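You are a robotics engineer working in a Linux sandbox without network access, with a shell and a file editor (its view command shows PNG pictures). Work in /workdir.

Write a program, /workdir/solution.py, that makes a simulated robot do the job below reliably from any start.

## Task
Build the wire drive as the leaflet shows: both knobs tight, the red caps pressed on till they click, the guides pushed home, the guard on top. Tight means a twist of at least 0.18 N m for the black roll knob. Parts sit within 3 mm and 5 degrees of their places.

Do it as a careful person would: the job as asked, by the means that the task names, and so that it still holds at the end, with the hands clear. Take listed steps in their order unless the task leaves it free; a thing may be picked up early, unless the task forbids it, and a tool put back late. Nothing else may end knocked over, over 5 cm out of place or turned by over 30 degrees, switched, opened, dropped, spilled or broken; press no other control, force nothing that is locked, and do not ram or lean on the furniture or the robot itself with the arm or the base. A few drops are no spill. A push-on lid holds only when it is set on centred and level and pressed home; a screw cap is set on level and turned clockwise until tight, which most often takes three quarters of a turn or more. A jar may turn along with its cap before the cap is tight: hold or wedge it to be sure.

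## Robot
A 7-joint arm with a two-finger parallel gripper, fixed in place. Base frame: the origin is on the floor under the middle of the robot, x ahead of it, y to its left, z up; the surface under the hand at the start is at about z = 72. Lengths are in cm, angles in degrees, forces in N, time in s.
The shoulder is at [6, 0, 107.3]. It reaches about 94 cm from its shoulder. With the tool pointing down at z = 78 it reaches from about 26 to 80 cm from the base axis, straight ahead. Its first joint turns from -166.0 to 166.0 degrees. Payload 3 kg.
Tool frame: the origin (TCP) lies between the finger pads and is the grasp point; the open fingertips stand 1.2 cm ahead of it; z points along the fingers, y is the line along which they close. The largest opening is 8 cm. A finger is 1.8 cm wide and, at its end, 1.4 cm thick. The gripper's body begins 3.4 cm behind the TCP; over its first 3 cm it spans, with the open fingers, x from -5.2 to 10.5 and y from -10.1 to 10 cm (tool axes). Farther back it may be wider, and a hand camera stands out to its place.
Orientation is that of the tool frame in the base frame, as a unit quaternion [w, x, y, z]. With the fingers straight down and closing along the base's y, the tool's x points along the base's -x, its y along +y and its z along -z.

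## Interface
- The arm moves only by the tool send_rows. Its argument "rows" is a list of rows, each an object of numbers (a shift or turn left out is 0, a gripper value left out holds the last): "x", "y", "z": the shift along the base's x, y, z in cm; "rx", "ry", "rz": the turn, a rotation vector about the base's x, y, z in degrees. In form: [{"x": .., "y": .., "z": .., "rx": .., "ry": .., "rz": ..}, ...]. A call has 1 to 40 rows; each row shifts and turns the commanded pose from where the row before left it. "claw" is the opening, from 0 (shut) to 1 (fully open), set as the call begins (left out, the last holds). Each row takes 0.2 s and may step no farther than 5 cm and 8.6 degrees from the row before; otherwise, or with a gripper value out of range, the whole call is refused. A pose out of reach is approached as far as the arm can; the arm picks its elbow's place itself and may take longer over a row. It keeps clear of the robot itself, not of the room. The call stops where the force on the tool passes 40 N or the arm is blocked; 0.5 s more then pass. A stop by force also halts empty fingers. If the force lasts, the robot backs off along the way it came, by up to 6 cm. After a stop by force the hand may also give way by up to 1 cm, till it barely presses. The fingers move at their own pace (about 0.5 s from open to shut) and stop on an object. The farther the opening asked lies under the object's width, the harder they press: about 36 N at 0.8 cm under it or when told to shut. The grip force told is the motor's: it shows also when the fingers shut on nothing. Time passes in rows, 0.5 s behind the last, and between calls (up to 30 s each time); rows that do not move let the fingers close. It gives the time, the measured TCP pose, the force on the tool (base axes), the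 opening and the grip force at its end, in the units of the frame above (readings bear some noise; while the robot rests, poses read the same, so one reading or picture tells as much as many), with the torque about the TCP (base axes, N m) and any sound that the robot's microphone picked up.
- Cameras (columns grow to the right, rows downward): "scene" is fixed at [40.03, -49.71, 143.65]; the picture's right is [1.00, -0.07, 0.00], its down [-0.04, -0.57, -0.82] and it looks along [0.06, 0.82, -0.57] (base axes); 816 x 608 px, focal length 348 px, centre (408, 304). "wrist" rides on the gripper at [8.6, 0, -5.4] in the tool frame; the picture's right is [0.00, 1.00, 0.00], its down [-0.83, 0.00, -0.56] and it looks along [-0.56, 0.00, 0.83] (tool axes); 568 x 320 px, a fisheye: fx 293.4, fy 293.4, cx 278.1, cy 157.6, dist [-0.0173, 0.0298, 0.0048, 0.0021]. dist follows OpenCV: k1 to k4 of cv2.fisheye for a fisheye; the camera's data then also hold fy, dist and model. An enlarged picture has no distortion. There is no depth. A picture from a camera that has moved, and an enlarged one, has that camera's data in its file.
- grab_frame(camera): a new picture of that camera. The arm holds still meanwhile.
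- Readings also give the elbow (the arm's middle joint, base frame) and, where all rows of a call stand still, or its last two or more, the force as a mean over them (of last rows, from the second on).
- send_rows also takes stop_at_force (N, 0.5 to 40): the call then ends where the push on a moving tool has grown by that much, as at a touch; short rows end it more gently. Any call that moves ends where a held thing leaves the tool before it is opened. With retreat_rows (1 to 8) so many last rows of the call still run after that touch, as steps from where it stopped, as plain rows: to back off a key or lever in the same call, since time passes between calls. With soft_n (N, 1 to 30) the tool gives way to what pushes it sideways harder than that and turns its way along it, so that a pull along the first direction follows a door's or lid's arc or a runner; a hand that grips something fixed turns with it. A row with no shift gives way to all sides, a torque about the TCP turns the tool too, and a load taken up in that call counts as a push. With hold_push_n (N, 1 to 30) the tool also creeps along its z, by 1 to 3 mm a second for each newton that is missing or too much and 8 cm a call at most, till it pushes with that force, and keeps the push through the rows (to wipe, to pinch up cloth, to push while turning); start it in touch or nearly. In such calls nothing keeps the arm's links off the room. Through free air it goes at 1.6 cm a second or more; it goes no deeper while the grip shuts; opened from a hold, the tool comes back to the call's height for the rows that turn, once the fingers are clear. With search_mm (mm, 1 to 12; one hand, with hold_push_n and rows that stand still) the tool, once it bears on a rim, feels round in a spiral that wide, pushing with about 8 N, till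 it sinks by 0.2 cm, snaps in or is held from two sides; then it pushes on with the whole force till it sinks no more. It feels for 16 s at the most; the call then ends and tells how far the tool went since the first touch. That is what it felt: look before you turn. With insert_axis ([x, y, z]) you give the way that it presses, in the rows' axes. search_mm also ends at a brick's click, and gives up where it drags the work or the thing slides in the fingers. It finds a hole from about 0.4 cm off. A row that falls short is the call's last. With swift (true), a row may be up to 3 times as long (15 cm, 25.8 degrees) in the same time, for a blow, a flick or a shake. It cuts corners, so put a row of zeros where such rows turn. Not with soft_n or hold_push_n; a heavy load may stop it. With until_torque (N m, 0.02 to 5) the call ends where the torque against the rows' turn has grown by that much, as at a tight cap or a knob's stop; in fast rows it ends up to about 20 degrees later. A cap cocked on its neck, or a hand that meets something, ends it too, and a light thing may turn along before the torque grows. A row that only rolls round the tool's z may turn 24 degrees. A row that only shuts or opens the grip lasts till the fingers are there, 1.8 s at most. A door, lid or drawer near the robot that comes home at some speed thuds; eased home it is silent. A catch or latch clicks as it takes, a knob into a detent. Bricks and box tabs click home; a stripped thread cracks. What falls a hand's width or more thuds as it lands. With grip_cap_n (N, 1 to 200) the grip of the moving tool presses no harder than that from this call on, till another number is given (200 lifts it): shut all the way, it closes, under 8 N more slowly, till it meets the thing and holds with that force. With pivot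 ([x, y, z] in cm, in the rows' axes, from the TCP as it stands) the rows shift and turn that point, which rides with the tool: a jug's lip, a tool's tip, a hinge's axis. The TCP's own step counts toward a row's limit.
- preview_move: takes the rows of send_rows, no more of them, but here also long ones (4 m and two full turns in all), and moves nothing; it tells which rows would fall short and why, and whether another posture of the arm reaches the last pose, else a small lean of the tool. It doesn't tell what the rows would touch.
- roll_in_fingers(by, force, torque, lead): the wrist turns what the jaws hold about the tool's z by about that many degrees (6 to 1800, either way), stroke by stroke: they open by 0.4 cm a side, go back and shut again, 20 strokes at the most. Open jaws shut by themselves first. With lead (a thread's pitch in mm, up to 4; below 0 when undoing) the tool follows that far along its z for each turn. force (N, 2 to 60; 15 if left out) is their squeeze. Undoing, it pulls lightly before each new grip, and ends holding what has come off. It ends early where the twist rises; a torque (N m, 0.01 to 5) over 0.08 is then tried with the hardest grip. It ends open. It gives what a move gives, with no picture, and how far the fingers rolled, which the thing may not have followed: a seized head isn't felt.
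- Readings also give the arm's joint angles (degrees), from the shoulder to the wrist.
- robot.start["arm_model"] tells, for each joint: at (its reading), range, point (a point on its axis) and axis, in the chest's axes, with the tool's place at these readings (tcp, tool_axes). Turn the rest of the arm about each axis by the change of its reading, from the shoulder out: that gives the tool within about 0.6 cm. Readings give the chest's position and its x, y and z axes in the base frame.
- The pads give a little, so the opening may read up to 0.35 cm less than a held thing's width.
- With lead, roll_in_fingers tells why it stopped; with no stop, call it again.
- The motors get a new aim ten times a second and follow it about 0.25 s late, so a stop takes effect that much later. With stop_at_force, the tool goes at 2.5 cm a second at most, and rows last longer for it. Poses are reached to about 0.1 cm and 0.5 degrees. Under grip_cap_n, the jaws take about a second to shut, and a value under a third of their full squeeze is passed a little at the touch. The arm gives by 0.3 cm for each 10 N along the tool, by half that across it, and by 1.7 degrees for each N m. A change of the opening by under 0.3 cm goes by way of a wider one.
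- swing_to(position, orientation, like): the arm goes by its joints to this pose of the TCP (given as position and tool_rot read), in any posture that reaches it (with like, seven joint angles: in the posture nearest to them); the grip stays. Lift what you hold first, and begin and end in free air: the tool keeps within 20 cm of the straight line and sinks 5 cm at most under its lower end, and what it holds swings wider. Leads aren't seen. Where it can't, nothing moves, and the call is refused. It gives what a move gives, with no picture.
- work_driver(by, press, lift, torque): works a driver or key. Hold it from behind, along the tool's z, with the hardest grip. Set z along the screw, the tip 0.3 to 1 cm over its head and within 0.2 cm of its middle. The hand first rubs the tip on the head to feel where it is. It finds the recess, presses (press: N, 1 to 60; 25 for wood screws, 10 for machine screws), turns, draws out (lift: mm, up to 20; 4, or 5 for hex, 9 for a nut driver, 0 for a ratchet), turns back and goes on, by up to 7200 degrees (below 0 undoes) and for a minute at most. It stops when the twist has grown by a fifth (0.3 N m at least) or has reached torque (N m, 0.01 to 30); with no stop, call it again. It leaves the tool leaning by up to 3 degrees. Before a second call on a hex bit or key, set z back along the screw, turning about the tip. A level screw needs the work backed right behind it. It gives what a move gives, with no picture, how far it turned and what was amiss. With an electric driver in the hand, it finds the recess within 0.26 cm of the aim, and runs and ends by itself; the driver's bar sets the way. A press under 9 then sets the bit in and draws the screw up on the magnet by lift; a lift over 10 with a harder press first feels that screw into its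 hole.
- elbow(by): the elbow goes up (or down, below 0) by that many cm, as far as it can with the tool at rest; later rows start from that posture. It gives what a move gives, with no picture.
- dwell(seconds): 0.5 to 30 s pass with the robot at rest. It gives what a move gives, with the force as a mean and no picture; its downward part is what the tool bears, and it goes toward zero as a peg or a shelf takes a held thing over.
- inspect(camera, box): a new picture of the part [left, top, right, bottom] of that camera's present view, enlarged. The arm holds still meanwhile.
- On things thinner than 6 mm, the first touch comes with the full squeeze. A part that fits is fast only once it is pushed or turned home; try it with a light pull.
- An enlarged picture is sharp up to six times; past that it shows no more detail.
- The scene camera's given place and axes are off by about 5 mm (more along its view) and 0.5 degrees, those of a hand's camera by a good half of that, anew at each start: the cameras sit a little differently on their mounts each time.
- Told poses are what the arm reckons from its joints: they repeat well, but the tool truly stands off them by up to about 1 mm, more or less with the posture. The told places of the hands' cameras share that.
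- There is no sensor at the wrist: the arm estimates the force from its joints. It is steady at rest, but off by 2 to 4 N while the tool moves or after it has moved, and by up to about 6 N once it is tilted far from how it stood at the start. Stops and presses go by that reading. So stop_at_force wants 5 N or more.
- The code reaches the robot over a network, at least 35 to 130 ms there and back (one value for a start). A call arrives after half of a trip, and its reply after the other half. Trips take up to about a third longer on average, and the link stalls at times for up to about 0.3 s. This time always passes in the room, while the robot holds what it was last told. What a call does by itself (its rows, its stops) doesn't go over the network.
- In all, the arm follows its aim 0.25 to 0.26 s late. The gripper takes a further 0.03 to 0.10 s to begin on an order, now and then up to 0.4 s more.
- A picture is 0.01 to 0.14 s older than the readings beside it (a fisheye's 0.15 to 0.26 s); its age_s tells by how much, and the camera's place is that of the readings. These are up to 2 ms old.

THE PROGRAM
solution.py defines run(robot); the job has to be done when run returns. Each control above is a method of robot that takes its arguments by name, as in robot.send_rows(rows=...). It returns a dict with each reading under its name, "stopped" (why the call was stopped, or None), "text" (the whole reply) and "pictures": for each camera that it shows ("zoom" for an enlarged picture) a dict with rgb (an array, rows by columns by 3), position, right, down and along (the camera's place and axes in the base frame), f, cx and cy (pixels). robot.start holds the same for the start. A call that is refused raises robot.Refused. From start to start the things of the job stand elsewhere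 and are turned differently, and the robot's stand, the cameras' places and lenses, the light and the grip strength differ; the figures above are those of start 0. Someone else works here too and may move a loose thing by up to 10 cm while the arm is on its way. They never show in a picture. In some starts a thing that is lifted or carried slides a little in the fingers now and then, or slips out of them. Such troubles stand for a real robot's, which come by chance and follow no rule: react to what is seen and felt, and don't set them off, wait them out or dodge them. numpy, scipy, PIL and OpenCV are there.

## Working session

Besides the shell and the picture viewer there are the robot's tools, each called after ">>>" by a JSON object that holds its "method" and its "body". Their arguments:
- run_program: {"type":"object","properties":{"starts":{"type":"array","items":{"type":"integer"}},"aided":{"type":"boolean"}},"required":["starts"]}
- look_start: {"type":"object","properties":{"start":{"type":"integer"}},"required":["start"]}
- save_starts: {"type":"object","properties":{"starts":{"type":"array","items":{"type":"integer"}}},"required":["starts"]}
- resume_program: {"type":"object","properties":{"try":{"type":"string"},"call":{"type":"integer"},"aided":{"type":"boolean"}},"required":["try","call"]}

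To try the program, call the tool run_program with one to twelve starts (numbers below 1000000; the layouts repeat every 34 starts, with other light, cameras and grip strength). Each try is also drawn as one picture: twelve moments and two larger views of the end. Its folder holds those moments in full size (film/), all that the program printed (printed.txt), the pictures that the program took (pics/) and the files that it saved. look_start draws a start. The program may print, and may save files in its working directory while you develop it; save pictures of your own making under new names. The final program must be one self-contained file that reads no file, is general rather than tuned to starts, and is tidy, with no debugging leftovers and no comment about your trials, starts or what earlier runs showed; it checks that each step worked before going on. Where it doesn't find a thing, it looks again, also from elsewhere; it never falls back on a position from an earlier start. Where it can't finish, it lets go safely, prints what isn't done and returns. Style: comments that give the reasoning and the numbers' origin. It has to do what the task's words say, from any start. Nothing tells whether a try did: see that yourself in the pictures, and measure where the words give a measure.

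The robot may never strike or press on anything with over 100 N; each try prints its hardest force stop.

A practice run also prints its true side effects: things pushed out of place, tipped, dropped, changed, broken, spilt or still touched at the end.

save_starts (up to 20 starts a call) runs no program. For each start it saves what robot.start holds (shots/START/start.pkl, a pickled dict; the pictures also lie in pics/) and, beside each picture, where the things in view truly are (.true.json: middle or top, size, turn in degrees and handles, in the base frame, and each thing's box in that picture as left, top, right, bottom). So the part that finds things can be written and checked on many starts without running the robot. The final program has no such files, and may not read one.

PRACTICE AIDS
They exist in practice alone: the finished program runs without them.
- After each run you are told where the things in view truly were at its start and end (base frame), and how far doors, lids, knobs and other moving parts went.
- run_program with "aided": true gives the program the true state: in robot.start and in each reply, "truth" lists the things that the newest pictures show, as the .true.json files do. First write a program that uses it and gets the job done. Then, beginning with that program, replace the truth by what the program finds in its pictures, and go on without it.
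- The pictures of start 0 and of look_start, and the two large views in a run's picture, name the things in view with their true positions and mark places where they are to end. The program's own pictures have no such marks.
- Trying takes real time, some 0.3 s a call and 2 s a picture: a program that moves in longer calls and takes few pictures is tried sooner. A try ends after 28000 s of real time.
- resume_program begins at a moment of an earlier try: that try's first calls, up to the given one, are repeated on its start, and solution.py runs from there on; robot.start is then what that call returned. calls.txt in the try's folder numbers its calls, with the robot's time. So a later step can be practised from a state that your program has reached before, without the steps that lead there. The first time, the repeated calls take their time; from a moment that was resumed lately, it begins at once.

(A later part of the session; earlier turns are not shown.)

```bash
cd /workdir; cat src/30_models.py
```

```text
# ---------------------------------------------------------------------------
# The things. Their sizes were measured in close-up pictures, the order of work is the leaflet's.
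# ---------------------------------------------------------------------------

TABLE = 72.0
BOARD_TOP = TABLE + 1.2
PLATE_TOP = TABLE + 6.2
ALONG_X = Pose(R=turn(EY * 90))     # lays a shape's z along x
SHAFTS = [(-3.4, -2.03), (3.4, -2.03)]
AXLES = [(-3.4, 2.03), (3.4, 2.03)]
PINS = [(-7.2, -4.2), (7.2, 4.2)]
WIRE_HEIGHT = 1.0
BOSS_FACE = 7.4


def housing_shape():
    """Its origin is the middle of the plate's top; x runs from IN to OUT, y towards the motor."""
    plate = (-8.5, 8.5), (-5.5, 5.5)
    arrow = [(-1.79, -4.92), (1.82, -4.92), (1.82, -5.28), (2.7, -4.8), (1.82, -4.32), (1.82, -4.68), (-1.79, -4.68)]
    edges = [rectangle(*plate, 0, 24), rectangle(*plate, -1, 8), rectangle((-0.835, 0.835), (-0.535, 0.535), 0, 8),
             polygon(arrow, 0, 5)]
    motor = cylinder(2.0, 5.0, 11.8).placed(Pose([0, 0, -3.4], turn(EX * -90)))
    solids = [box(*plate, (-1, 0)), box((-7, 7), (-5, 5), (-6, -1), 2), box((-8.5, 8.5), (-6, 6), (-6.2, -5.8)), motor]
    walls = []
    for x, y in SHAFTS:
        hexagonal = hexagon(1.2, 1.335, 3, x, y)
        edges += [hexagonal, ring(0.183, 2.59, 12, x, y)]
        solids += [cylinder(0.62, 0, 1.335, x, y)]
        walls += [(0.3, 1.7, 2.45, x, y)]
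    for x, y in AXLES:
        edges += [ring(1.0, 0.39, 24, x, y), ring(0.293, 2.47, 12, x, y)]
        solids += [cylinder(1.0, 0, 0.39, x, y)]
        walls += [(0.49, 0.39, 1.7, x, y), (0.4, 1.7, 2.35, x, y)]
    for side in (-1, 1):
        boss = (side * 6.01, side * 7.39), (-1.185, 1.185), (0, 2.16)
        edges += [cuboid(*boss, 5)] + [moved_edges(ALONG_X, ring(0.464, x, 12, -WIRE_HEIGHT)) for x in boss[0]]
        solids += [box(*boss)]
    for x, y in grid((-7.2, 7.2), (-4.2, 4.2)):
        edges += [ring(0.6, 5.0, 20, x, y)]
        walls += [(0.6, 0, 5.0, x, y)]
    for x, y in PINS:
        edges += [ring(0.175, 6.0, 10, x, y)]
        walls += [(0.35, 5.0, 5.6, x, y)]
        solids += [cylinder(0.2, 5.6, 6.0, x, y)]
    return Shape(edges, walls, solids)


def board_shape(fittings):
    """Its origin is the middle of its top; y runs away from the robot."""
    spans = (-8.5, 8.5), (-13.5, 13.5)
    return Shape([rectangle(*spans, 0, 30)], solids=[box(*spans, (-1.2, 0))] + fittings)


def peg(x, y, collar, radius, height):
    return cylinder(1.2, 0, collar, x, y) + cylinder(radius, collar, height, x, y)


def rails(x, y):
    return box((x - 0.8, x + 0.8), (y - 1.1, y + 1.1), (0, 0.3))


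def leaflet_shape():
    """Its origin is the middle of its foot. The sheet leans back from there, on a prop."""
    ruled = [((-20.1, y), (20.1, y)) for y in (0.9, 9.9, 18.9)] + [((x, 0.9), (x, 27.9)) for x in (-20.1, -10.05, 20.1)]
    ruled += [((x, 9.9), (x, 27.9)) for x in (0, 10.05)] + [((5, 0.9), (5, 9.9))]
    edges = [rectangle((-21, 21), (0, 30.6), 0, 24)] + [line([*a, 0], [*b, 0], 12) for a, b in ruled]
    tent = convex(np.vstack([grid((-21, 21), (0.2, 19.3), [0]), grid((-21, 21), [15.7], [LEAFLET_HEIGHT])]), 2)
    return Shape([moved_edges(SHEET, np.vstack(edges))], solids=[tent])


LEAFLET_HEIGHT = 26.5
SHEET = Pose([0, 0, 0.2], turn(EX * 59.4))
LEAFLET = leaflet_shape()
HOUSING = housing_shape()
ROLL_BOARD = board_shape(
    [peg(x, -10, 0.75, 0.6, 1.4) + peg(x, -3.5, 0.6, 0.5, 1.4) + cylinder(0.3, 0, 0.8, x, 3.5) for x in (-4.2, 4.2)]
    + [box((2.7, 5.7), (8.8, 11.2), (0, 1.0)), rails(-5.1, 10.1)])
GUARD_BOARD = board_shape(
    [peg(x, -10, 0.5, 0.4, 1.1) for x in (-4.5, 4.5)] + [rails(1.1, -4)]
    + [box((x - 0.4, x + 0.4), (3, 11), (0, 0.75)) for x in (-5, 5)])


@dataclass(eq=False)
class Kind:
    """A sort of part. Its origin is its middle, and it goes into its seat along its -z."""
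    name: str
    colour: str
    shape: Shape
    half_height: float
    width: float            # across the jaws
    grip: float = 0.0       # where along its z the pads take it
    period: float = 0       # degrees about z after which it is the same; 0 if round
    reversible: bool = False        # whether both ends are alike
    rests: tuple = (0,)     # tilts from upright at which it can be put down, the most useful first
    steady: float = 20      # degrees off level from which it settles when let go: half its tipping angle
    patch: np.ndarray = None        # outline of its coloured part, if that isn't all of it

    @cached_property
    def reach(self):
        return np.linalg.norm(self.shape.solid.wire, axis=1).max()

    @cached_property
    def outline(self):
        return self.shape.solid.wire if self.patch is None else self.patch


def guide_shape():
    tip = convex(np.vstack([ring(0.45, -1.5, 16)[:, :3], ring(0.2, -2.15, 16)[:, :3]]))
    return Shape([ring(0.75, 2.145, 28), ring(0.75, 0.16, 28), ring(0.2, -2.145, 12)],
                 [(0.75, 0.16, 2.145), (0.453, -1.5, 0.16)], [tip])


BLOCK_SPANS = (-0.775, 0.775), (-0.48, 0.48), (-1.88, 1.88)     # to the middle of its rounded edges
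GUARD_SPANS = (-8.2, 8.2), (-5.2, 5.2)

BLOCK = Kind("brass guide block", "brass", Shape(
    [cuboid(*BLOCK_SPANS, 9)] + [moved_edges(ALONG_X, ring(0.12, x, 8)) for x in BLOCK_SPANS[0]],
    solids=[box(*BLOCK_SPANS)]), 1.9, 1.0, grip=1.0, period=180, reversible=True, rests=(0, 90), steady=7)
WASHER = Kind("brass thrust washer", "brass", Shape(
    [ring(r, z, n) for r, n in ((1.385, 36), (0.828, 24)) for z in (-0.2, 0.2)], [(1.385, -0.2, 0.2)]),
    0.2, 2.8, reversible=True)
DRIVE_ROLL = Kind("blue drive roll", "blue", Shape(
    [e for z in (-1, 1) for e in (ring(2.0, 0.533 * z, 48), ring(1.5, 0.6 * z, 24), hexagon(1.235, 0.6 * z, 5))],
    [(2.0, -0.533, 0.533)]),
    0.6, 4.0, period=60, reversible=True, patch=ring(1.5, 0.6, 24)[:, :3])
KNOB = Kind("black roll knob", "black", Shape(
    [ring(0.985, -1.385, 36), ring(0.53, -1.4, 12), lobes(1.222, 0.06, 0.0), lobes(1.222, 0.06, 1.385)],
    [(0.985, -1.385, 0.0)], [cylinder(1.24, 0, 1.385)]), 1.4, 2.5, grip=0.7, period=45, rests=(0, 90, 180), steady=15)
PRESSURE_ROLL = Kind("black pressure roll", "black", Shape(
    [e for z in (-1, 1) for e in (ring(1.997, 0.57 * z, 48), ring(0.62, 0.6 * z, 20))], [(1.997, -0.57, 0.57)]),
    0.6, 4.0, reversible=True)
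CAP = Kind("red axle cap", "red", Shape(
    [ring(0.874, -0.63, 36), ring(0.517, -0.63, 16), ring(0.9, 0.285, 12), ring(0.9, 0.54, 24), ring(0.742, 0.68, 36)],
    [(0.89, -0.63, 0.54)], [cylinder(0.742, 0.54, 0.68)]), 0.68, 1.8, rests=(0, 90, 180))
INLET_GUIDE = Kind("white inlet guide", "white", guide_shape(), 2.15, 1.5, grip=1.75, rests=(90,), steady=12)
OUTLET_GUIDE = Kind("brass outlet guide", "brass", guide_shape(), 2.15, 1.5, grip=1.75, rests=(90,), steady=12)
GUARD = Kind("amber guard", "amber", Shape(
    [rectangle(*GUARD_SPANS, -0.8, 24), ring(0.98, 1.22, 24), ring(0.98, -0.8, 24)]
    + [ring(0.39, -0.8, 12, *pin) for pin in PINS],
    [(0.98, -0.8, 1.2)], [box(*GUARD_SPANS, (-1.2, -0.8))]), 1.2, 2.0, grip=0.4, period=180)
GUIDES = INLET_GUIDE, OUTLET_GUIDE
LOOSE_KINDS = [BLOCK, WASHER, DRIVE_ROLL, KNOB, PRESSURE_ROLL, CAP, INLET_GUIDE, OUTLET_GUIDE]


@dataclass(eq=False)
class Seat:
    """Where a part belongs in the housing's frame. It goes in from `run` out along its z, meets
    the close fit at `rim`, and slides home by its weight from `drop`."""
    kind: Kind
    pose: Pose
    run: float
    rim: float
    drop: float = 0.0


SEATS = (
    [Seat(BLOCK, Pose([0, 0, 0.9]), 1.0, 1.0)]
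    + [Seat(WASHER, Pose([x, y, 0.2]), 2.6, 1.35, 0.6) for x, y in SHAFTS]
    + [Seat(DRIVE_ROLL, Pose([x, y, WIRE_HEIGHT]), 2.2, 0.95, 0.5) for x, y in SHAFTS]
    + [Seat(KNOB, Pose([x, y, 3.0]), 1.0, 1.0) for x, y in SHAFTS]
    + [Seat(PRESSURE_ROLL, Pose([x, y, WIRE_HEIGHT]), 2.1, 2.1, 0.9) for x, y in AXLES]
    + [Seat(CAP, Pose([x, y, 2.3]), 0.9, 0.9) for x, y in AXLES]
    + [Seat(kind, Pose([side * (BOSS_FACE - 0.16), 0, WIRE_HEIGHT], turn(EY * side * 90)), 2.3, 1.7)
       for kind, side in ((INLET_GUIDE, -1), (OUTLET_GUIDE, 1))]
    + [Seat(GUARD, Pose([0, 0, 6.2]), 1.0, 1.0)])


# The hand, in the tool frame.

def pad_edges(opening):
    """The dark pads' borders that the wrist camera sees."""
    edges = []
    for side in (-1, 1):
        def at(x, y, z):
            return [x, side * (opening / 2 + y), z]
        edges += [line(at(0.87, 0.932, -0.5), at(0.87, 0.932, 0.85), 14),
                  line(at(-0.83, 0.812, -0.56), at(0.82, 0.812, -0.56), 14),
                  line(at(-0.86, 0.12, -0.56), at(-0.86, 0.7, -0.56), 8),
                  line(at(0.87, 0.12, 0.95), at(0.87, 0.8, 0.95), 8)]
    return Shape(edges)


# Their outlines were felt by touching a pin.
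FINGER = (box((-0.9, 0.9), (0, 1.4), (-0.6, 1.2))
          + convex(np.vstack([grid((-0.9, 0.9), (0.8, 1.45), [-0.5]), grid((-1.0, 1.0), (1.1, 2.35), [-2.1]),
                              grid((-1.1, 1.1), (1.3, 2.9), [-3.4])])))
PALM = (convex(np.vstack([grid((-1.75, 1.75), (-9.6, 9.6), [-3.4]), grid((-2.05, 2.05), (-10.2, 10.2), [-4.6]),
                          grid((-2.5, 2.5), (-10.2, 10.2), [-6.4]), grid((-3.1, 3.1), (-10.2, 10.2), [-10.6])]), 0.6)
        + box((-5.2, -2.9), (-1.6, 1.6), (-7.8, -4.3), 1.0)
        + box((7.6, 11.0), (-1.5, 1.5), (-8.2, -4.7), 1.0)      # the camera
        + box((3.0, 9.5), (-1.5, 1.5), (-12, -7.5), 2.0)        # its stalk
        + cylinder(5.5, -24, -10.6))


FINGER_SKIN, PALM_SKIN = FINGER.skin(0.5), PALM.skin(1.0)


def jaws(opening):
    return [level([0, side * opening / 2, 0], 90 - side * 90) for side in (-1, 1)]


def fingers(opening):
    return union(FINGER.placed(jaw) for jaw in jaws(opening))


def finger_skin(opening):
    return np.vstack([jaw(FINGER_SKIN) for jaw in jaws(opening)])
```

```bash
cd /workdir; cat src/35_find.py
```

```text
# ---------------------------------------------------------------------------
# Finding parts
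# ---------------------------------------------------------------------------

@dataclass(eq=False)
class Part:
    kind: Kind
    pose: Pose
    score: float = 1.0

    @property
    def solid(self):
        return self.kind.shape.solid.placed(self.pose)


def disc(radius):
    return cv2.getStructuringElement(cv2.MORPH_ELLIPSE, (2 * max(1, int(radius)) + 1,) * 2)


def tones(view, white):
    """Brightness, redness and yellowness, all relative to the table's colour. Measured:
    wood 0.6, 0.2, 0.3; brass 0.6, 0.2, 0.8; blue 0.5, -0.5, -0.6; red 0.5, 1.0, 0.1; black 0.3, 0, 0."""
    colour = (cv2.GaussianBlur(view.rgb, (0, 0), 0.8).astype(np.float32) + 2) / np.float32(white)
    red, green, blue = np.moveaxis(colour, -1, 0)
    return colour.mean(-1), np.log(red / green), np.log(green / blue)


def ramp(values, zero, one):
    return np.clip((values - zero) / (one - zero), 0, 1)


def colour_map(view, colour, white):
    """How well each pixel has the colour, from 0 to 1. The limits are wide, as the parts mirror their surroundings."""
    bright, red, yellow = tones(view, white)
    if colour == "brass":       # the amber guard is redder
        return ramp(yellow, 0.3, 0.65) * ramp(red - 0.2 * yellow, 0.32, 0.22) * ramp(bright, 0.12, 0.25)
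    if colour == "blue":
        return ramp(yellow, -0.2, -0.5) * ramp(red, -0.1, -0.35)
    if colour == "red":
        return ramp(red, 0.35, 0.75) * ramp(yellow, 0.6, 0.35)
    if colour == "table":
        return ramp(bright, 0.5, 0.65) * ramp(abs(red), 0.2, 0.12) * ramp(abs(yellow), 0.25, 0.15)
    # White and black parts are small grey things brighter or darker than their surroundings.
    grey = ramp(abs(red), 0.22, 0.12) * ramp(abs(yellow), 0.3, 0.15)
    width, operation = (2.2, cv2.MORPH_OPEN) if colour == "white" else (5.0, cv2.MORPH_CLOSE)
    side = int(width * view.scale(view.on_plane(view.centre, BOARD_TOP)))
    ratio = bright / cv2.morphologyEx(bright, operation, np.ones((side, side), np.uint8))
    if colour == "white":
        return grey * ramp(ratio, 1.0, 1.2) * ramp(bright, 0.6, 0.85)
    return grey * ramp(ratio, 0.95, 0.3) * ramp(bright, 0.07, 0.13)        # the housing's foot is blacker still


def seeds(colours, scale):
    """Pixels in the middle of part-sized patches of a colour map, the strongest and widest first."""
    found = []
    for least in (0.65, 0.42):
        mask = cv2.morphologyEx((colours > least).astype(np.uint8), cv2.MORPH_OPEN, disc(0.1 * scale))
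        for contour in cv2.findContours(mask, cv2.RETR_CCOMP, cv2.CHAIN_APPROX_SIMPLE)[0]:
            if cv2.contourArea(contour) < 4 * scale ** 2:       # fills the bores
                cv2.fillPoly(mask, [contour], 1)
        depth = cv2.distanceTransform(np.pad(mask, 1), cv2.DIST_L2, 5)[1:-1, 1:-1]
        while depth.max() > 0.3 * scale:
            _, width, _, pixel = cv2.minMaxLoc(depth)
            if width < 2.8 * scale and all(np.hypot(*(pixel - other)) > 0.7 * scale for other in found):
                found.append(np.array(pixel, float))
            cv2.circle(depth, pixel, int(1.5 * width + 0.8 * scale), 0, -1)
    return found


def silhouette(view, solid):
    mask = np.zeros(view.size[::-1], np.uint8)
    for _, wire in solid.pieces:
        cv2.fillConvexPoly(mask, cv2.convexHull(np.clip(view.pixels(wire), -9999, 9999).round().astype(np.int32)), 1)
    return mask


def lies(kind):
    """The ways in which a part may lie, as (tilt from upright, rotation)."""
    def all_round(tilt, step, spin=0, period=360):
        return [(tilt, turn(EZ * yaw) @ turn(EY * tilt) @ turn(EZ * spin)) for yaw in range(0, period, step)]

    if kind is BLOCK:
        return all_round(0, 15, 0, 180) + all_round(90, 12, 0, 180) + all_round(90, 12, 90, 180)
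    if kind in GUIDES:
        return all_round(90, 10)
    flat = all_round(0, 20 if kind is DRIVE_ROLL else 360, 0, 60)
    if kind.reversible:
        return flat + all_round(14, 45) + all_round(28, 30)
    return flat + all_round(180, 360) + all_round(85, 15) + all_round(22, 45) + all_round(158, 45)


def flattened(kind, pose):
    """The pose in which the part lies flat on an end or on its side, if there is one within 9 degrees."""
    for axis in (EZ, -EZ, unit(pose.axis * [1, 1, 0])):
        R = shortest_turn(pose.axis, axis) @ pose.R
        if kind is BLOCK and abs(axis[2]) < 0.5:
            face = R[:, np.argmax(abs(R[2]))]
            R = shortest_turn(face, EZ * np.sign(face[2])) @ R
        if np.linalg.norm(turn_vector(R @ pose.R.T)) < 9:
            return Pose(pose.p, R)
    return None


class Finder:
    """Finds loose parts in one view, given the fixed things that they can rest on, and others that only hide them."""

    def __init__(self, view, white, furniture, screens):
        self.view, self.white, self.furniture, self.screens = view, white, furniture, furniture + screens
        self.hand = cv2.dilate(silhouette(view, view.hand), disc(6))

    def ground(self, pixel):
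        """The point of the furniture that the pixel shows."""
        ray = np.linspace(self.view.on_plane(pixel, PLATE_TOP + 0.3), self.view.on_plane(pixel, TABLE), 40)
        return ray[np.argmax(self.furniture.distance(ray) < 0.1)]

    def set_on(self, kind, pose, height):
        """Slides the pose along its ray till the part's lowest point is at that height."""
        lowest = (kind.shape.solid.wire @ pose.R[2]).min()
        return Pose(self.view.on_plane(self.view.pixels(pose.p), height - lowest), pose.R)

    def guesses(self, kind, seed, ground, colours):
        """For each way of lying, the best place near the seed and its rating."""
        ticks = np.arange(-1.5, 1.51, 0.12)
        shifts = grid(ticks, ticks, [0])
        shifts = shifts[np.linalg.norm(shifts, axis=1) < 1.55]
        spots = 0.7 * kind.outline[::len(kind.outline) // 16]
        for _, R in lies(kind):
            pose = self.set_on(kind, Pose(self.view.on_plane(seed, ground), R), ground)
            coloured = sample(colours, self.view.pixels(pose(spots) + shifts[:, None])).mean(1)
            likely = coloured > 0.7 * coloured.max()
            if likely.any():
                rating = rate_shifts(kind.shape, pose, self.view, shifts[likely], 0.06) * (1 + coloured[likely])
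                yield rating.max(), kind, pose.shifted(shifts[likely][rating.argmax()])

    def settle(self, kind, guess):
        """Fitted poses with their merits: a free one, and those in which it leans or lies on a known level.
        The level gives the distance far better than the part's size does. Odd poses are the rarer ones."""
        view, screens = self.view, self.screens.near(np.linspace(guess.p + EZ * 2, self.view.eye, 30), 3)
        spins = np.arange(0, kind.period, 15) if 0 < kind.period < 180 else [0]
        free, agreement = max((fit(kind.shape, spun(guess, spin), [view], [0.4, 0.4, 0.5, 10, 10, 10],
                                   [0.2, 0.15, 0.1, 0.06, 0.04], screens) for spin in spins), key=lambda f: f[1])
        yield free, 0.8 * agreement
        flat, leaning = flattened(kind, free), []
        if flat is None:
            flat = flattened(kind, Pose(guess.p, shortest_turn(free.axis, guess.axis) @ free.R))
            leaning = [(free, 3, 0.9)]
        for pose, play, merit in leaning + [(flat, 0.3, 1.0)] * (flat is not None):
            for height in (TABLE, BOARD_TOP, BOARD_TOP + 0.8, PLATE_TOP):
                rest = self.set_on(kind, pose, height)
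                if abs(rest.p[2] - pose.p[2]) < 1.5 and self.rests(kind, rest):
                    rest, agreement = fit(kind.shape, rest, [view], [0.2, 0.2, 0.03, play, play, 5],
                                          [0.15, 0.1, 0.06, 0.04], screens)
                    yield rest, merit * agreement

    def rests(self, kind, pose):
        """Whether it touches the furniture there, neither afloat nor sunk in."""
        wire = kind.shape.solid.wire
        return abs(self.furniture.distance(pose(np.vstack([wire, wire * [1, 1, 0]]))).min()) < 0.45

    def judge(self, kind, pose, agreement, colours):
        """Scores a pose by its edges and by the colour being inside it rather than around it."""
        shape = kind.shape.solid if kind.patch is None else Solid([(None, kind.patch)])
        inner = silhouette(self.view, Solid((None, pose(wire)) for _, wire in shape.pieces))
        around = cv2.dilate(inner, disc(0.35 * self.view.scale(pose.p))) > inner
        points = pose(0.7 * kind.outline)
        shown = self.view.shows(points + EZ * 0.6, self.screens)
        if shown.mean() < 0.75 or not around.any():
            return 0.0
        contrast = ramp(np.median(colours[inner > 0]) - colours[around].mean(), 0, 0.3 if kind.colour == "black" else 0.7)
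        return agreement * np.sqrt(contrast * shown.mean()) * (1.0 if self.rests(kind, pose) else 0.8)

    def which_end(self, cap):
        """A cap looks much the same from both ends, but for its dark bore."""
        toward = np.sign(cap.axis @ (self.view.eye - cap.p))
        middle, rim = (sample(self.view.smooth, self.view.pixels(cap(ring(r, 0.65 * toward, 12)[None, :, :3]))).mean()
                       for r in (0.2, 0.65))
        return cap if (middle < 0.9 * rim) == (toward < 0) else cap * Pose(R=turn(EX * 180))

    def fitted(self, kind, guess, colours):
        for pose, merit in self.settle(kind, self.which_end(guess) if kind is CAP else guess):
            if kind is not CAP or self.which_end(pose) is pose:
                yield Part(kind, pose, self.judge(kind, pose, merit, colours))

    def identify(self, seed, ground, kinds, colours):
        """The ways in which the best guesses at a seed fit."""
        guesses = sorted((g for kind in kinds for g in self.guesses(kind, seed, ground, colours)), key=lambda g: -g[0])
        tried = []
        for rating, kind, pose in guesses:
            if rating < 0.8 * guesses[0][0] or len(tried) == 6:
                break
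            if not any(kind is other and angle_between(pose.axis, axis) < 18 for other, axis in tried):
                tried.append((kind, pose.axis))
                yield from self.fitted(kind, pose, colours)

    def track(self, part, colours):
        """The ways in which a known part fits near the place where it was."""
        ticks = np.arange(-0.8, 0.81, 0.08)
        shifts = grid(ticks, ticks, [0])
        rating = rate_shifts(part.kind.shape, part.pose, self.view, shifts, 0.06, self.screens)
        return self.fitted(part.kind, part.pose.shifted(shifts[rating.argmax()]), colours) if rating.any() else []

    def parts(self, names, known, wanted):
        """The parts of the named colours whose places are `wanted`, the surest first."""
        scale = self.view.scale(self.view.on_plane(self.view.centre, BOARD_TOP))
        parts = []
        for name in names:
            colours = (colour_map(self.view, name, self.white) * (1 - self.hand)).astype(np.float32)
            for part in known:
                if part.kind.colour == name and wanted(part.pose.p) and self.view.shows(part.pose.p[None])[0]:
                    parts += self.track(part, colours)
            for seed in seeds(colours, scale):
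                point = self.ground(seed)
                explained = any(part.score > 0.65 and silhouette(self.view, part.solid)[int(seed[1]), int(seed[0])]
                                for part in parts)
                hidden = self.screens.hides(self.view.on_plane(seed[None], point[2] + 2.5), self.view.eye, -0.3)[0]
                if wanted(point) and not explained and not hidden:
                    parts += self.identify(seed, point[2], [kind for kind in LOOSE_KINDS if kind.colour == name], colours)
        kept = []
        for part in sorted(parts, key=lambda part: -part.score):
            if part.score > 0.35 and all(other.solid.distance(part.pose.p)[0] > 0.8 for other in kept):
                kept.append(part)
        return kept
```

```bash
cd /workdir; cat src/40_survey.py src/50_arm.py
```

```text
# ---------------------------------------------------------------------------
# Finding the large things
# ---------------------------------------------------------------------------

BOARD_OFFSET = 22.0     # from the table's frame to either board


def table_colour(views):
    """The table fills most of a picture's pale, bright part."""
    pixels = np.vstack([view.rgb[::4, ::4].reshape(-1, 3) for view in views]).astype(float)
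    pale = pixels.min(1) > 0.65 * pixels.max(1)
    return np.median(pixels[pale & (pixels.mean(1) >= np.median(pixels[pale].mean(1)))], 0)


def wood_map(view, white):
    """Takes in the amber guard, but not the yellow tray or the red cloth."""
    bright, red, yellow = tones(view, white)
    return ramp(yellow, 0.08, 0.2) * ramp(yellow, 1.1, 0.85) * ramp(red, 0.03, 0.12) * ramp(red - yellow, 0.2, 0.05) * ramp(bright, 0.2, 0.3)


def find_table(views):
    """A frame between the two boards, x from the roll board to the guard board. It is sought
    in a plan of 1 cm cells, as the place with wood at both boards and none around them."""
    ticks, wood = np.arange(-110, 111), 0
    cells = grid(ticks, ticks, [BOARD_TOP])
    for view in views:
        pixels = view.pixels(cells).reshape(len(ticks), -1, 2)
        wood = np.maximum(wood, sample(np.float32(wood_map(view, table_colour([view]))), pixels) * view.inside(pixels))
    options = []
    for yaw in range(0, 360, 3):
        u, v, _ = abs(level([0, 0, 0], yaw).local(grid(np.arange(-38, 39), np.arange(-38, 39), [0]))).T.reshape(3, 77, 77)
        outside = np.maximum(abs(u - BOARD_OFFSET) - 8.5, v - 13.5)
        rating = cv2.filter2D(wood, -1, np.select([outside < 0, outside < 4], [1.0, -1.0]))
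        rating = np.where(abs(wrap(heading(cells) - yaw - 90)) < 60, rating.ravel(), -1)      # y points away
        options.append((rating.max(), yaw, cells[rating.argmax()]))
    _, yaw, middle = max(options, key=lambda option: option[0])
    return level([*middle[:2], TABLE], yaw)


def find_shape(shape, around, reach, yaws, views, screens=Solid(), step=0.4, play=0.2):
    """Finds a level thing by its edges, within reach of a pose and turned from it by about one
    of the yaws. `play` is the doubt about its height, with which that about its tilt grows."""
    ticks = np.arange(-reach, reach + 0.01, step)
    shifts, guesses = grid(ticks, ticks, [0]), []
    for yaw in yaws:
        pose = spun(around, yaw)
        rating = sum(rate_shifts(shape, pose, view, shifts, 0.4 * step, screens) for view in views)
        guesses.append((rating.max(), pose.shifted(shifts[rating.argmax()])))
    spread, reaches = [1, 1, play, 25 * play ** 2, 25 * play ** 2, 5], [1.5 * step, step, 0.3, 0.2, 0.12, 0.1]
    guesses.sort(key=lambda guess: -guess[0])
    return max((fit(shape, pose, views, spread, reaches, screens) for _, pose in guesses[:5]), key=lambda found: found[1])


def find_guard(around, reach, yaws, views, screens):
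    """The guard may lie on its rails, on a board or on the table."""
    best = around, 0.0
    for height in (around.p[2], BOARD_TOP + 1.2, TABLE + 1.2):
        if best[1] < 0.6:
            found = find_shape(GUARD.shape, level([*around.p[:2], height], around.yaw), reach, yaws, views, screens, play=0.45)
            best = max(best, found, key=lambda found: found[1])
    return Part(GUARD, *best)


def find_leaflet(table, views):
    """Its eleven drawings are darker than the paper between them; its ruled lines then give the exact place."""
    drawings = np.vstack([grid((-15, -5, 5, 15), (14, 23), [0]), grid((-15, -2.5, 12.5), [5.2], [0])])
    paper = np.vstack([grid((-20, -10, 0, 10, 20), (12, 16, 21, 25), [0]), grid((-20, -10, 5, 20), (3, 7), [0])])
    shifts, guesses = grid(np.arange(-25, 25), np.arange(8, 40, 0.7), [0]) @ table.R.T, []
    shades = [cv2.GaussianBlur(np.log(view.smooth.mean(2)), (0, 0), 1.0 * view.scale(table(EY * 25))) for view in views]
    masks = [np.float32(np.pad(1 - silhouette(view, view.hand)[1:-1, 1:-1], 1)) for view in views]
    for yaw in range(-30, 31, 3):
        sheet, rating = spun(table, yaw) * SHEET, 0
        for view, shade, mask in zip(views, shades, masks):
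            means, counts = [], []
            for spots in (paper, drawings):
                pixels = view.shifted_pixels(sheet(spots), shifts)
                seen = sample(mask, pixels)
                means.append((sample(shade, pixels) * seen).sum(1) / (seen.sum(1) + 1e-6))
                counts.append(seen.mean(1))
            rating = rating + np.minimum(means[0] - means[1], 0.3) * np.minimum(*counts)
        guesses.append((rating.max(), spun(table, yaw).shifted(shifts[rating.argmax()])))
    return find_shape(LEAFLET, max(guesses, key=lambda guess: guess[0])[1], 3, range(-6, 7), views[1:], step=0.2)


def find_clutter(table, views, white, known):
    """Columns (x, y, top) on a 1 cm grid over the large things beside the boards, such as a bin or cloths.
    A place is free if any picture shows bare table or wood behind it."""
    u, v = np.arange(-56, 57), np.arange(-24, 36)
    columns = []
    bare = [np.float32(np.maximum(wood_map(view, white), colour_map(view, "table", white))) for view in views]
    for height, top in ((1, 4.3), (5.5, 8.5)):
        points = table(grid(u, v, [height]))
        taken = known.distance(points) > 0.6
        for view, image in zip(views, bare):
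            taken &= ~view.shows(points, known) | (sample(image, view.pixels(points[None]))[0] < 0.5)
        taken = taken.reshape(len(u), -1) & (abs(u) > BOARD_OFFSET + 6)[:, None]
        large = cv2.dilate(cv2.morphologyEx(np.uint8(taken), cv2.MORPH_OPEN, disc(3)), disc(1))
        columns.append(points[(large.ravel() > 0) & (known.distance(points) > 0.6)] + EZ * (top - height))
    return np.vstack(columns)


# ---------------------------------------------------------------------------
# The arm
# ---------------------------------------------------------------------------

DOWN = np.diag([-1.0, 1.0, -1.0])      # fingers down, the camera looking towards +x
ROW_SHIFT, ROW_TURN, ROW_ROLL, MAX_ROWS = 4.5, 8.3, 23, 40    # just inside the limits of send_rows
FULL_OPENING = 8.0


def tool_axes(yaw, pitch=0.0):
    """Fingers down and the camera looking along yaw; pitch > 0 lifts the camera."""
    return about(EZ, yaw) @ about(EY, pitch) @ DOWN


def tool_yaw(R):
    return heading(R[..., 1]) - 90


class Kinematics:
    """What the arm reaches with its elbow up. The sizes are those of robot.start["arm_model"]."""
    UPPER, FORE = 32.66, 39.28      # shoulder to elbow, elbow to wrist
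    CRANK = 12.1                    # angle between the forearm's axis and the line to the elbow
    ASIDE, AHEAD = 8.8, 20.7        # from the wrist to the TCP, across and along the tool
    SPAN = 24.0, 71.3               # shoulder to wrist, with the elbow a little inside its limits

    def __init__(self, start):
        chest = Pose(start["chest position"], np.array(start["chest axes"]).T)
        self.shoulder = chest(start["arm_model"]["point"][1])

    def bearing(self, point):
        return heading(point - self.shoulder)

    def radius(self, point):
        return np.linalg.norm((point - self.shoulder)[..., :2], axis=-1)

    def solve(self, poses):
        """Whether the poses are in easy reach, the wrist's places, and the last joint's turn from its middle."""
        z = poses.axis
        hinge = unit(np.cross(EZ, poses.p - self.shoulder))     # the sixth joint's axis
        for _ in range(6):
            offset = unit(np.cross(z, hinge))
            wrist = poses.p - self.AHEAD * z - self.ASIDE * offset
            span = np.linalg.norm(wrist - self.shoulder, axis=-1)
            side = unit(np.cross(EZ, wrist - self.shoulder))
            cosine = (span ** 2 + self.FORE ** 2 - self.UPPER ** 2) / (2 * span * self.FORE)
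            dip = np.arccos(np.clip(cosine, -1, 1))[..., None] + np.radians(self.CRANK)
            straight = unit(wrist - self.shoulder)
            forearm = np.cos(dip) * straight + np.sin(dip) * np.cross(side, straight)
            # With tool and forearm nearly in line the arm swings its elbow instead of its wrist.
            across = np.cross(forearm, z)
            hinge = unit(across * np.sign(dot(across, side) + 0.1)[..., None] + 0.15 * side)
        bend = np.degrees(np.arctan2(dot(forearm, offset), dot(forearm, z)))
        roll = wrap(np.degrees(np.arctan2(dot(offset, poses.R[..., 1]), -dot(offset, poses.R[..., 0]))) + 45)
        most_roll = np.interp(angle_between(forearm, z), [10, 35], [100, 152])     # the joint allows 164
        ok = (span > self.SPAN[0]) & (span < self.SPAN[1]) & (bend > -24) & (abs(roll) < most_roll)
        return ok, wrist, roll

    def twist(self, pose):
        """The tool's yaw, unwrapped so that the last joint stays within its range."""
        rough = self.bearing(pose.p) + 45 - self.solve(pose)[2]
        return rough + wrap(tool_yaw(pose.R) - rough)


class Arm:
    """Sends the rows, and keeps the latest readings and the commanded pose."""

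    def __init__(self, robot):
        self.robot = robot
        self.joints = Kinematics(robot.start)
        self.read(robot.start)
        self.aim = self.pose
        self.lens = View(robot.start["pictures"]["wrist"]).within(self.pose)
        self.heard = ""

    def read(self, reply):
        w, x, y, z = reply["tool_rot"]
        self.pose = Pose(reply["position"], Rotation.from_quat([x, y, z, w]).as_matrix())
        self.force = np.array(reply.get("mean force", reply["wrist_force"]))
        self.opening = reply["opening"]
        self.reply = reply

    def call(self, control, aim=None, **arguments):
        """Runs a control. Rows count from the commanded pose, which is `aim` if all went
        as sent. Otherwise it is reckoned from the measured pose and the arm's give."""
        self.read(getattr(self.robot, control)(**arguments))
        self.heard += str(self.reply.get("heard", ""))
        give = self.pose.R @ (self.force @ self.pose.R * [0.015, 0.015, 0.03])
        felt = self.pose.shifted(-give if np.linalg.norm(self.force) > 3.5 else 0)
        if aim is None or self.reply["stopped"] or np.linalg.norm(aim.p - felt.p) > 0.3:
            self.aim = felt
        else:
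            # Joint friction scatters single readings, so they are only blended in.
            self.aim = Pose(aim.p + 0.2 * (felt.p - aim.p), turn(0.2 * turn_vector(felt.R @ aim.R.T)) @ aim.R)
        return self.reply

    def blend(self, a, b, share):
        """The pose that share of the way from a to b, turning the way the last joint allows."""
        yaw_a, yaw_b = self.joints.twist(a), self.joints.twist(b)
        lean_a = about(EZ, -yaw_a) @ a.R
        lean = turn_vector(about(EZ, -yaw_b) @ b.R @ lean_a.T)
        R = about(EZ, yaw_a + share * (yaw_b - yaw_a)) @ about(lean, share) @ lean_a
        return Pose(a.p + np.multiply.outer(share, b.p - a.p), R)

    def between(self, a, b, step, step_turn):
        """Poses from a to b, one for each row."""
        R = self.blend(a, b, np.linspace(0, 1, 11)).R
        turned = 10 * np.linalg.norm(turn_vector(R[1:] @ R[:-1].swapaxes(1, 2)), axis=1).max()
        n = int(np.ceil(max(np.linalg.norm(b.p - a.p) / step, turned / step_turn)))
        return list(self.blend(a, b, np.arange(1, n + 1) / n))

    def rows(self, poses):
        steps = [np.r_[b.p - a.p, turn_vector(b.R @ a.R.T)] for a, b in zip([self.aim] + poses, poses)]
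        return [dict(zip(("x", "y", "z", "rx", "ry", "rz"), step.tolist())) for step in steps]

    def path(self, start, goals, step=ROW_SHIFT, step_turn=ROW_TURN):
        """One pose for each row. It waits a row at each corner, which the arm would cut."""
        poses = []
        for a, b in zip([start, *goals], goals):
            if not alike(a, b, 0.002, 0.02):
                poses += poses[-1:] + self.between(a, b, step, step_turn)
        return poses or [goals[-1]]

    def move(self, *goals, step=ROW_SHIFT, settle=0, **options):
        """Goes through the goals in straight lines. True unless it was stopped."""
        return self.follow(self.path(self.aim, goals, step) + [goals[-1]] * settle, **options)

    def follow(self, poses, **options):
        rows = self.rows(poses)
        for i in range(0, len(rows), MAX_ROWS):
            if self.call("send_rows", poses[i:i + MAX_ROWS][-1], rows=rows[i:i + MAX_ROWS], **options)["stopped"]:
                return False
        return True

    def trim(self, goal, point, axis):
        """Joint friction leaves the tool up to 1 mm off. This aims further till, seen along
        the axis, the point of the tool is where the goal has it."""
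        for _ in range(4):
            miss = goal(point) - self.pose(point)
            miss -= axis * (miss @ axis)
            if np.linalg.norm(miss) < 0.025:
                break
            self.move(self.aim.shifted(miss))

    def roll(self, angle, sink=0.0):
        """Turns the upright tool about itself, which may go in longer rows than other turns."""
        n = int(np.ceil(abs(angle) / ROW_ROLL))
        aim = Pose(self.aim.p - EZ * sink, about(EZ, angle) @ self.aim.R)
        return not self.call("send_rows", aim, rows=[{"rz": angle / n, "z": -sink / n}] * n)["stopped"]

    def set_opening(self, width, **options):
        claw = float(np.clip(width / FULL_OPENING, 0, 1))
        self.call("send_rows", self.aim, rows=[{}], claw=claw, **options)
        return self.opening

    @property
    def hand(self):
        return (fingers(self.opening) + Solid(PALM.pieces[:1])).placed(self.pose)

    def calibrate(self):
        """The camera sits up to 0.8 cm off its told place. The pads, which it always sees, say how."""
        view, pads = self.picture(self.pose(EZ * 0.3), 6.5).within(self.pose), pad_edges(self.opening)
        view.hand = Solid()
        shifts = grid(*[np.arange(-0.96, 0.97, 0.08)] * 3)
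        rough = Pose(shifts[rate_shifts(pads, Pose(), view, shifts, 0.06).argmax()])
        found, agreement = fit(pads, rough, [view], [1, 1, 1, 0, 0, 0], [0.2, 0.12, 0.06, 0.05])
        self.lens.camera = found.inverse() * self.lens.camera
        return agreement

    def picture(self, point, radius):
        """An enlarged wrist picture of what lies within `radius` of the point."""
        target = self.pose.local(point)
        half = max(self.lens.f * np.arctan(radius / np.linalg.norm(target - self.lens.eye)), self.lens.size[0] / 12)
        middle = np.clip(self.lens.pixels(target), 20, self.lens.size - 20)
        # The box has to stay within the frame; the enlargement is square about its middle.
        half = np.minimum(half, np.minimum(middle, self.lens.size - middle))
        reply = self.robot.inspect(camera="wrist", box=np.r_[middle - half, middle + half].tolist())
        # The camera's told place strays by 1 mm from the told tool, to which it is in truth fixed.
        return View(reply["pictures"]["zoom"], self.pose * self.lens.camera, self.hand)


def alike(a, b, distance, angle):
    return np.linalg.norm(a.p - b.p) < distance and np.linalg.norm(turn_vector(a.R @ b.R.T)) < angle
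```

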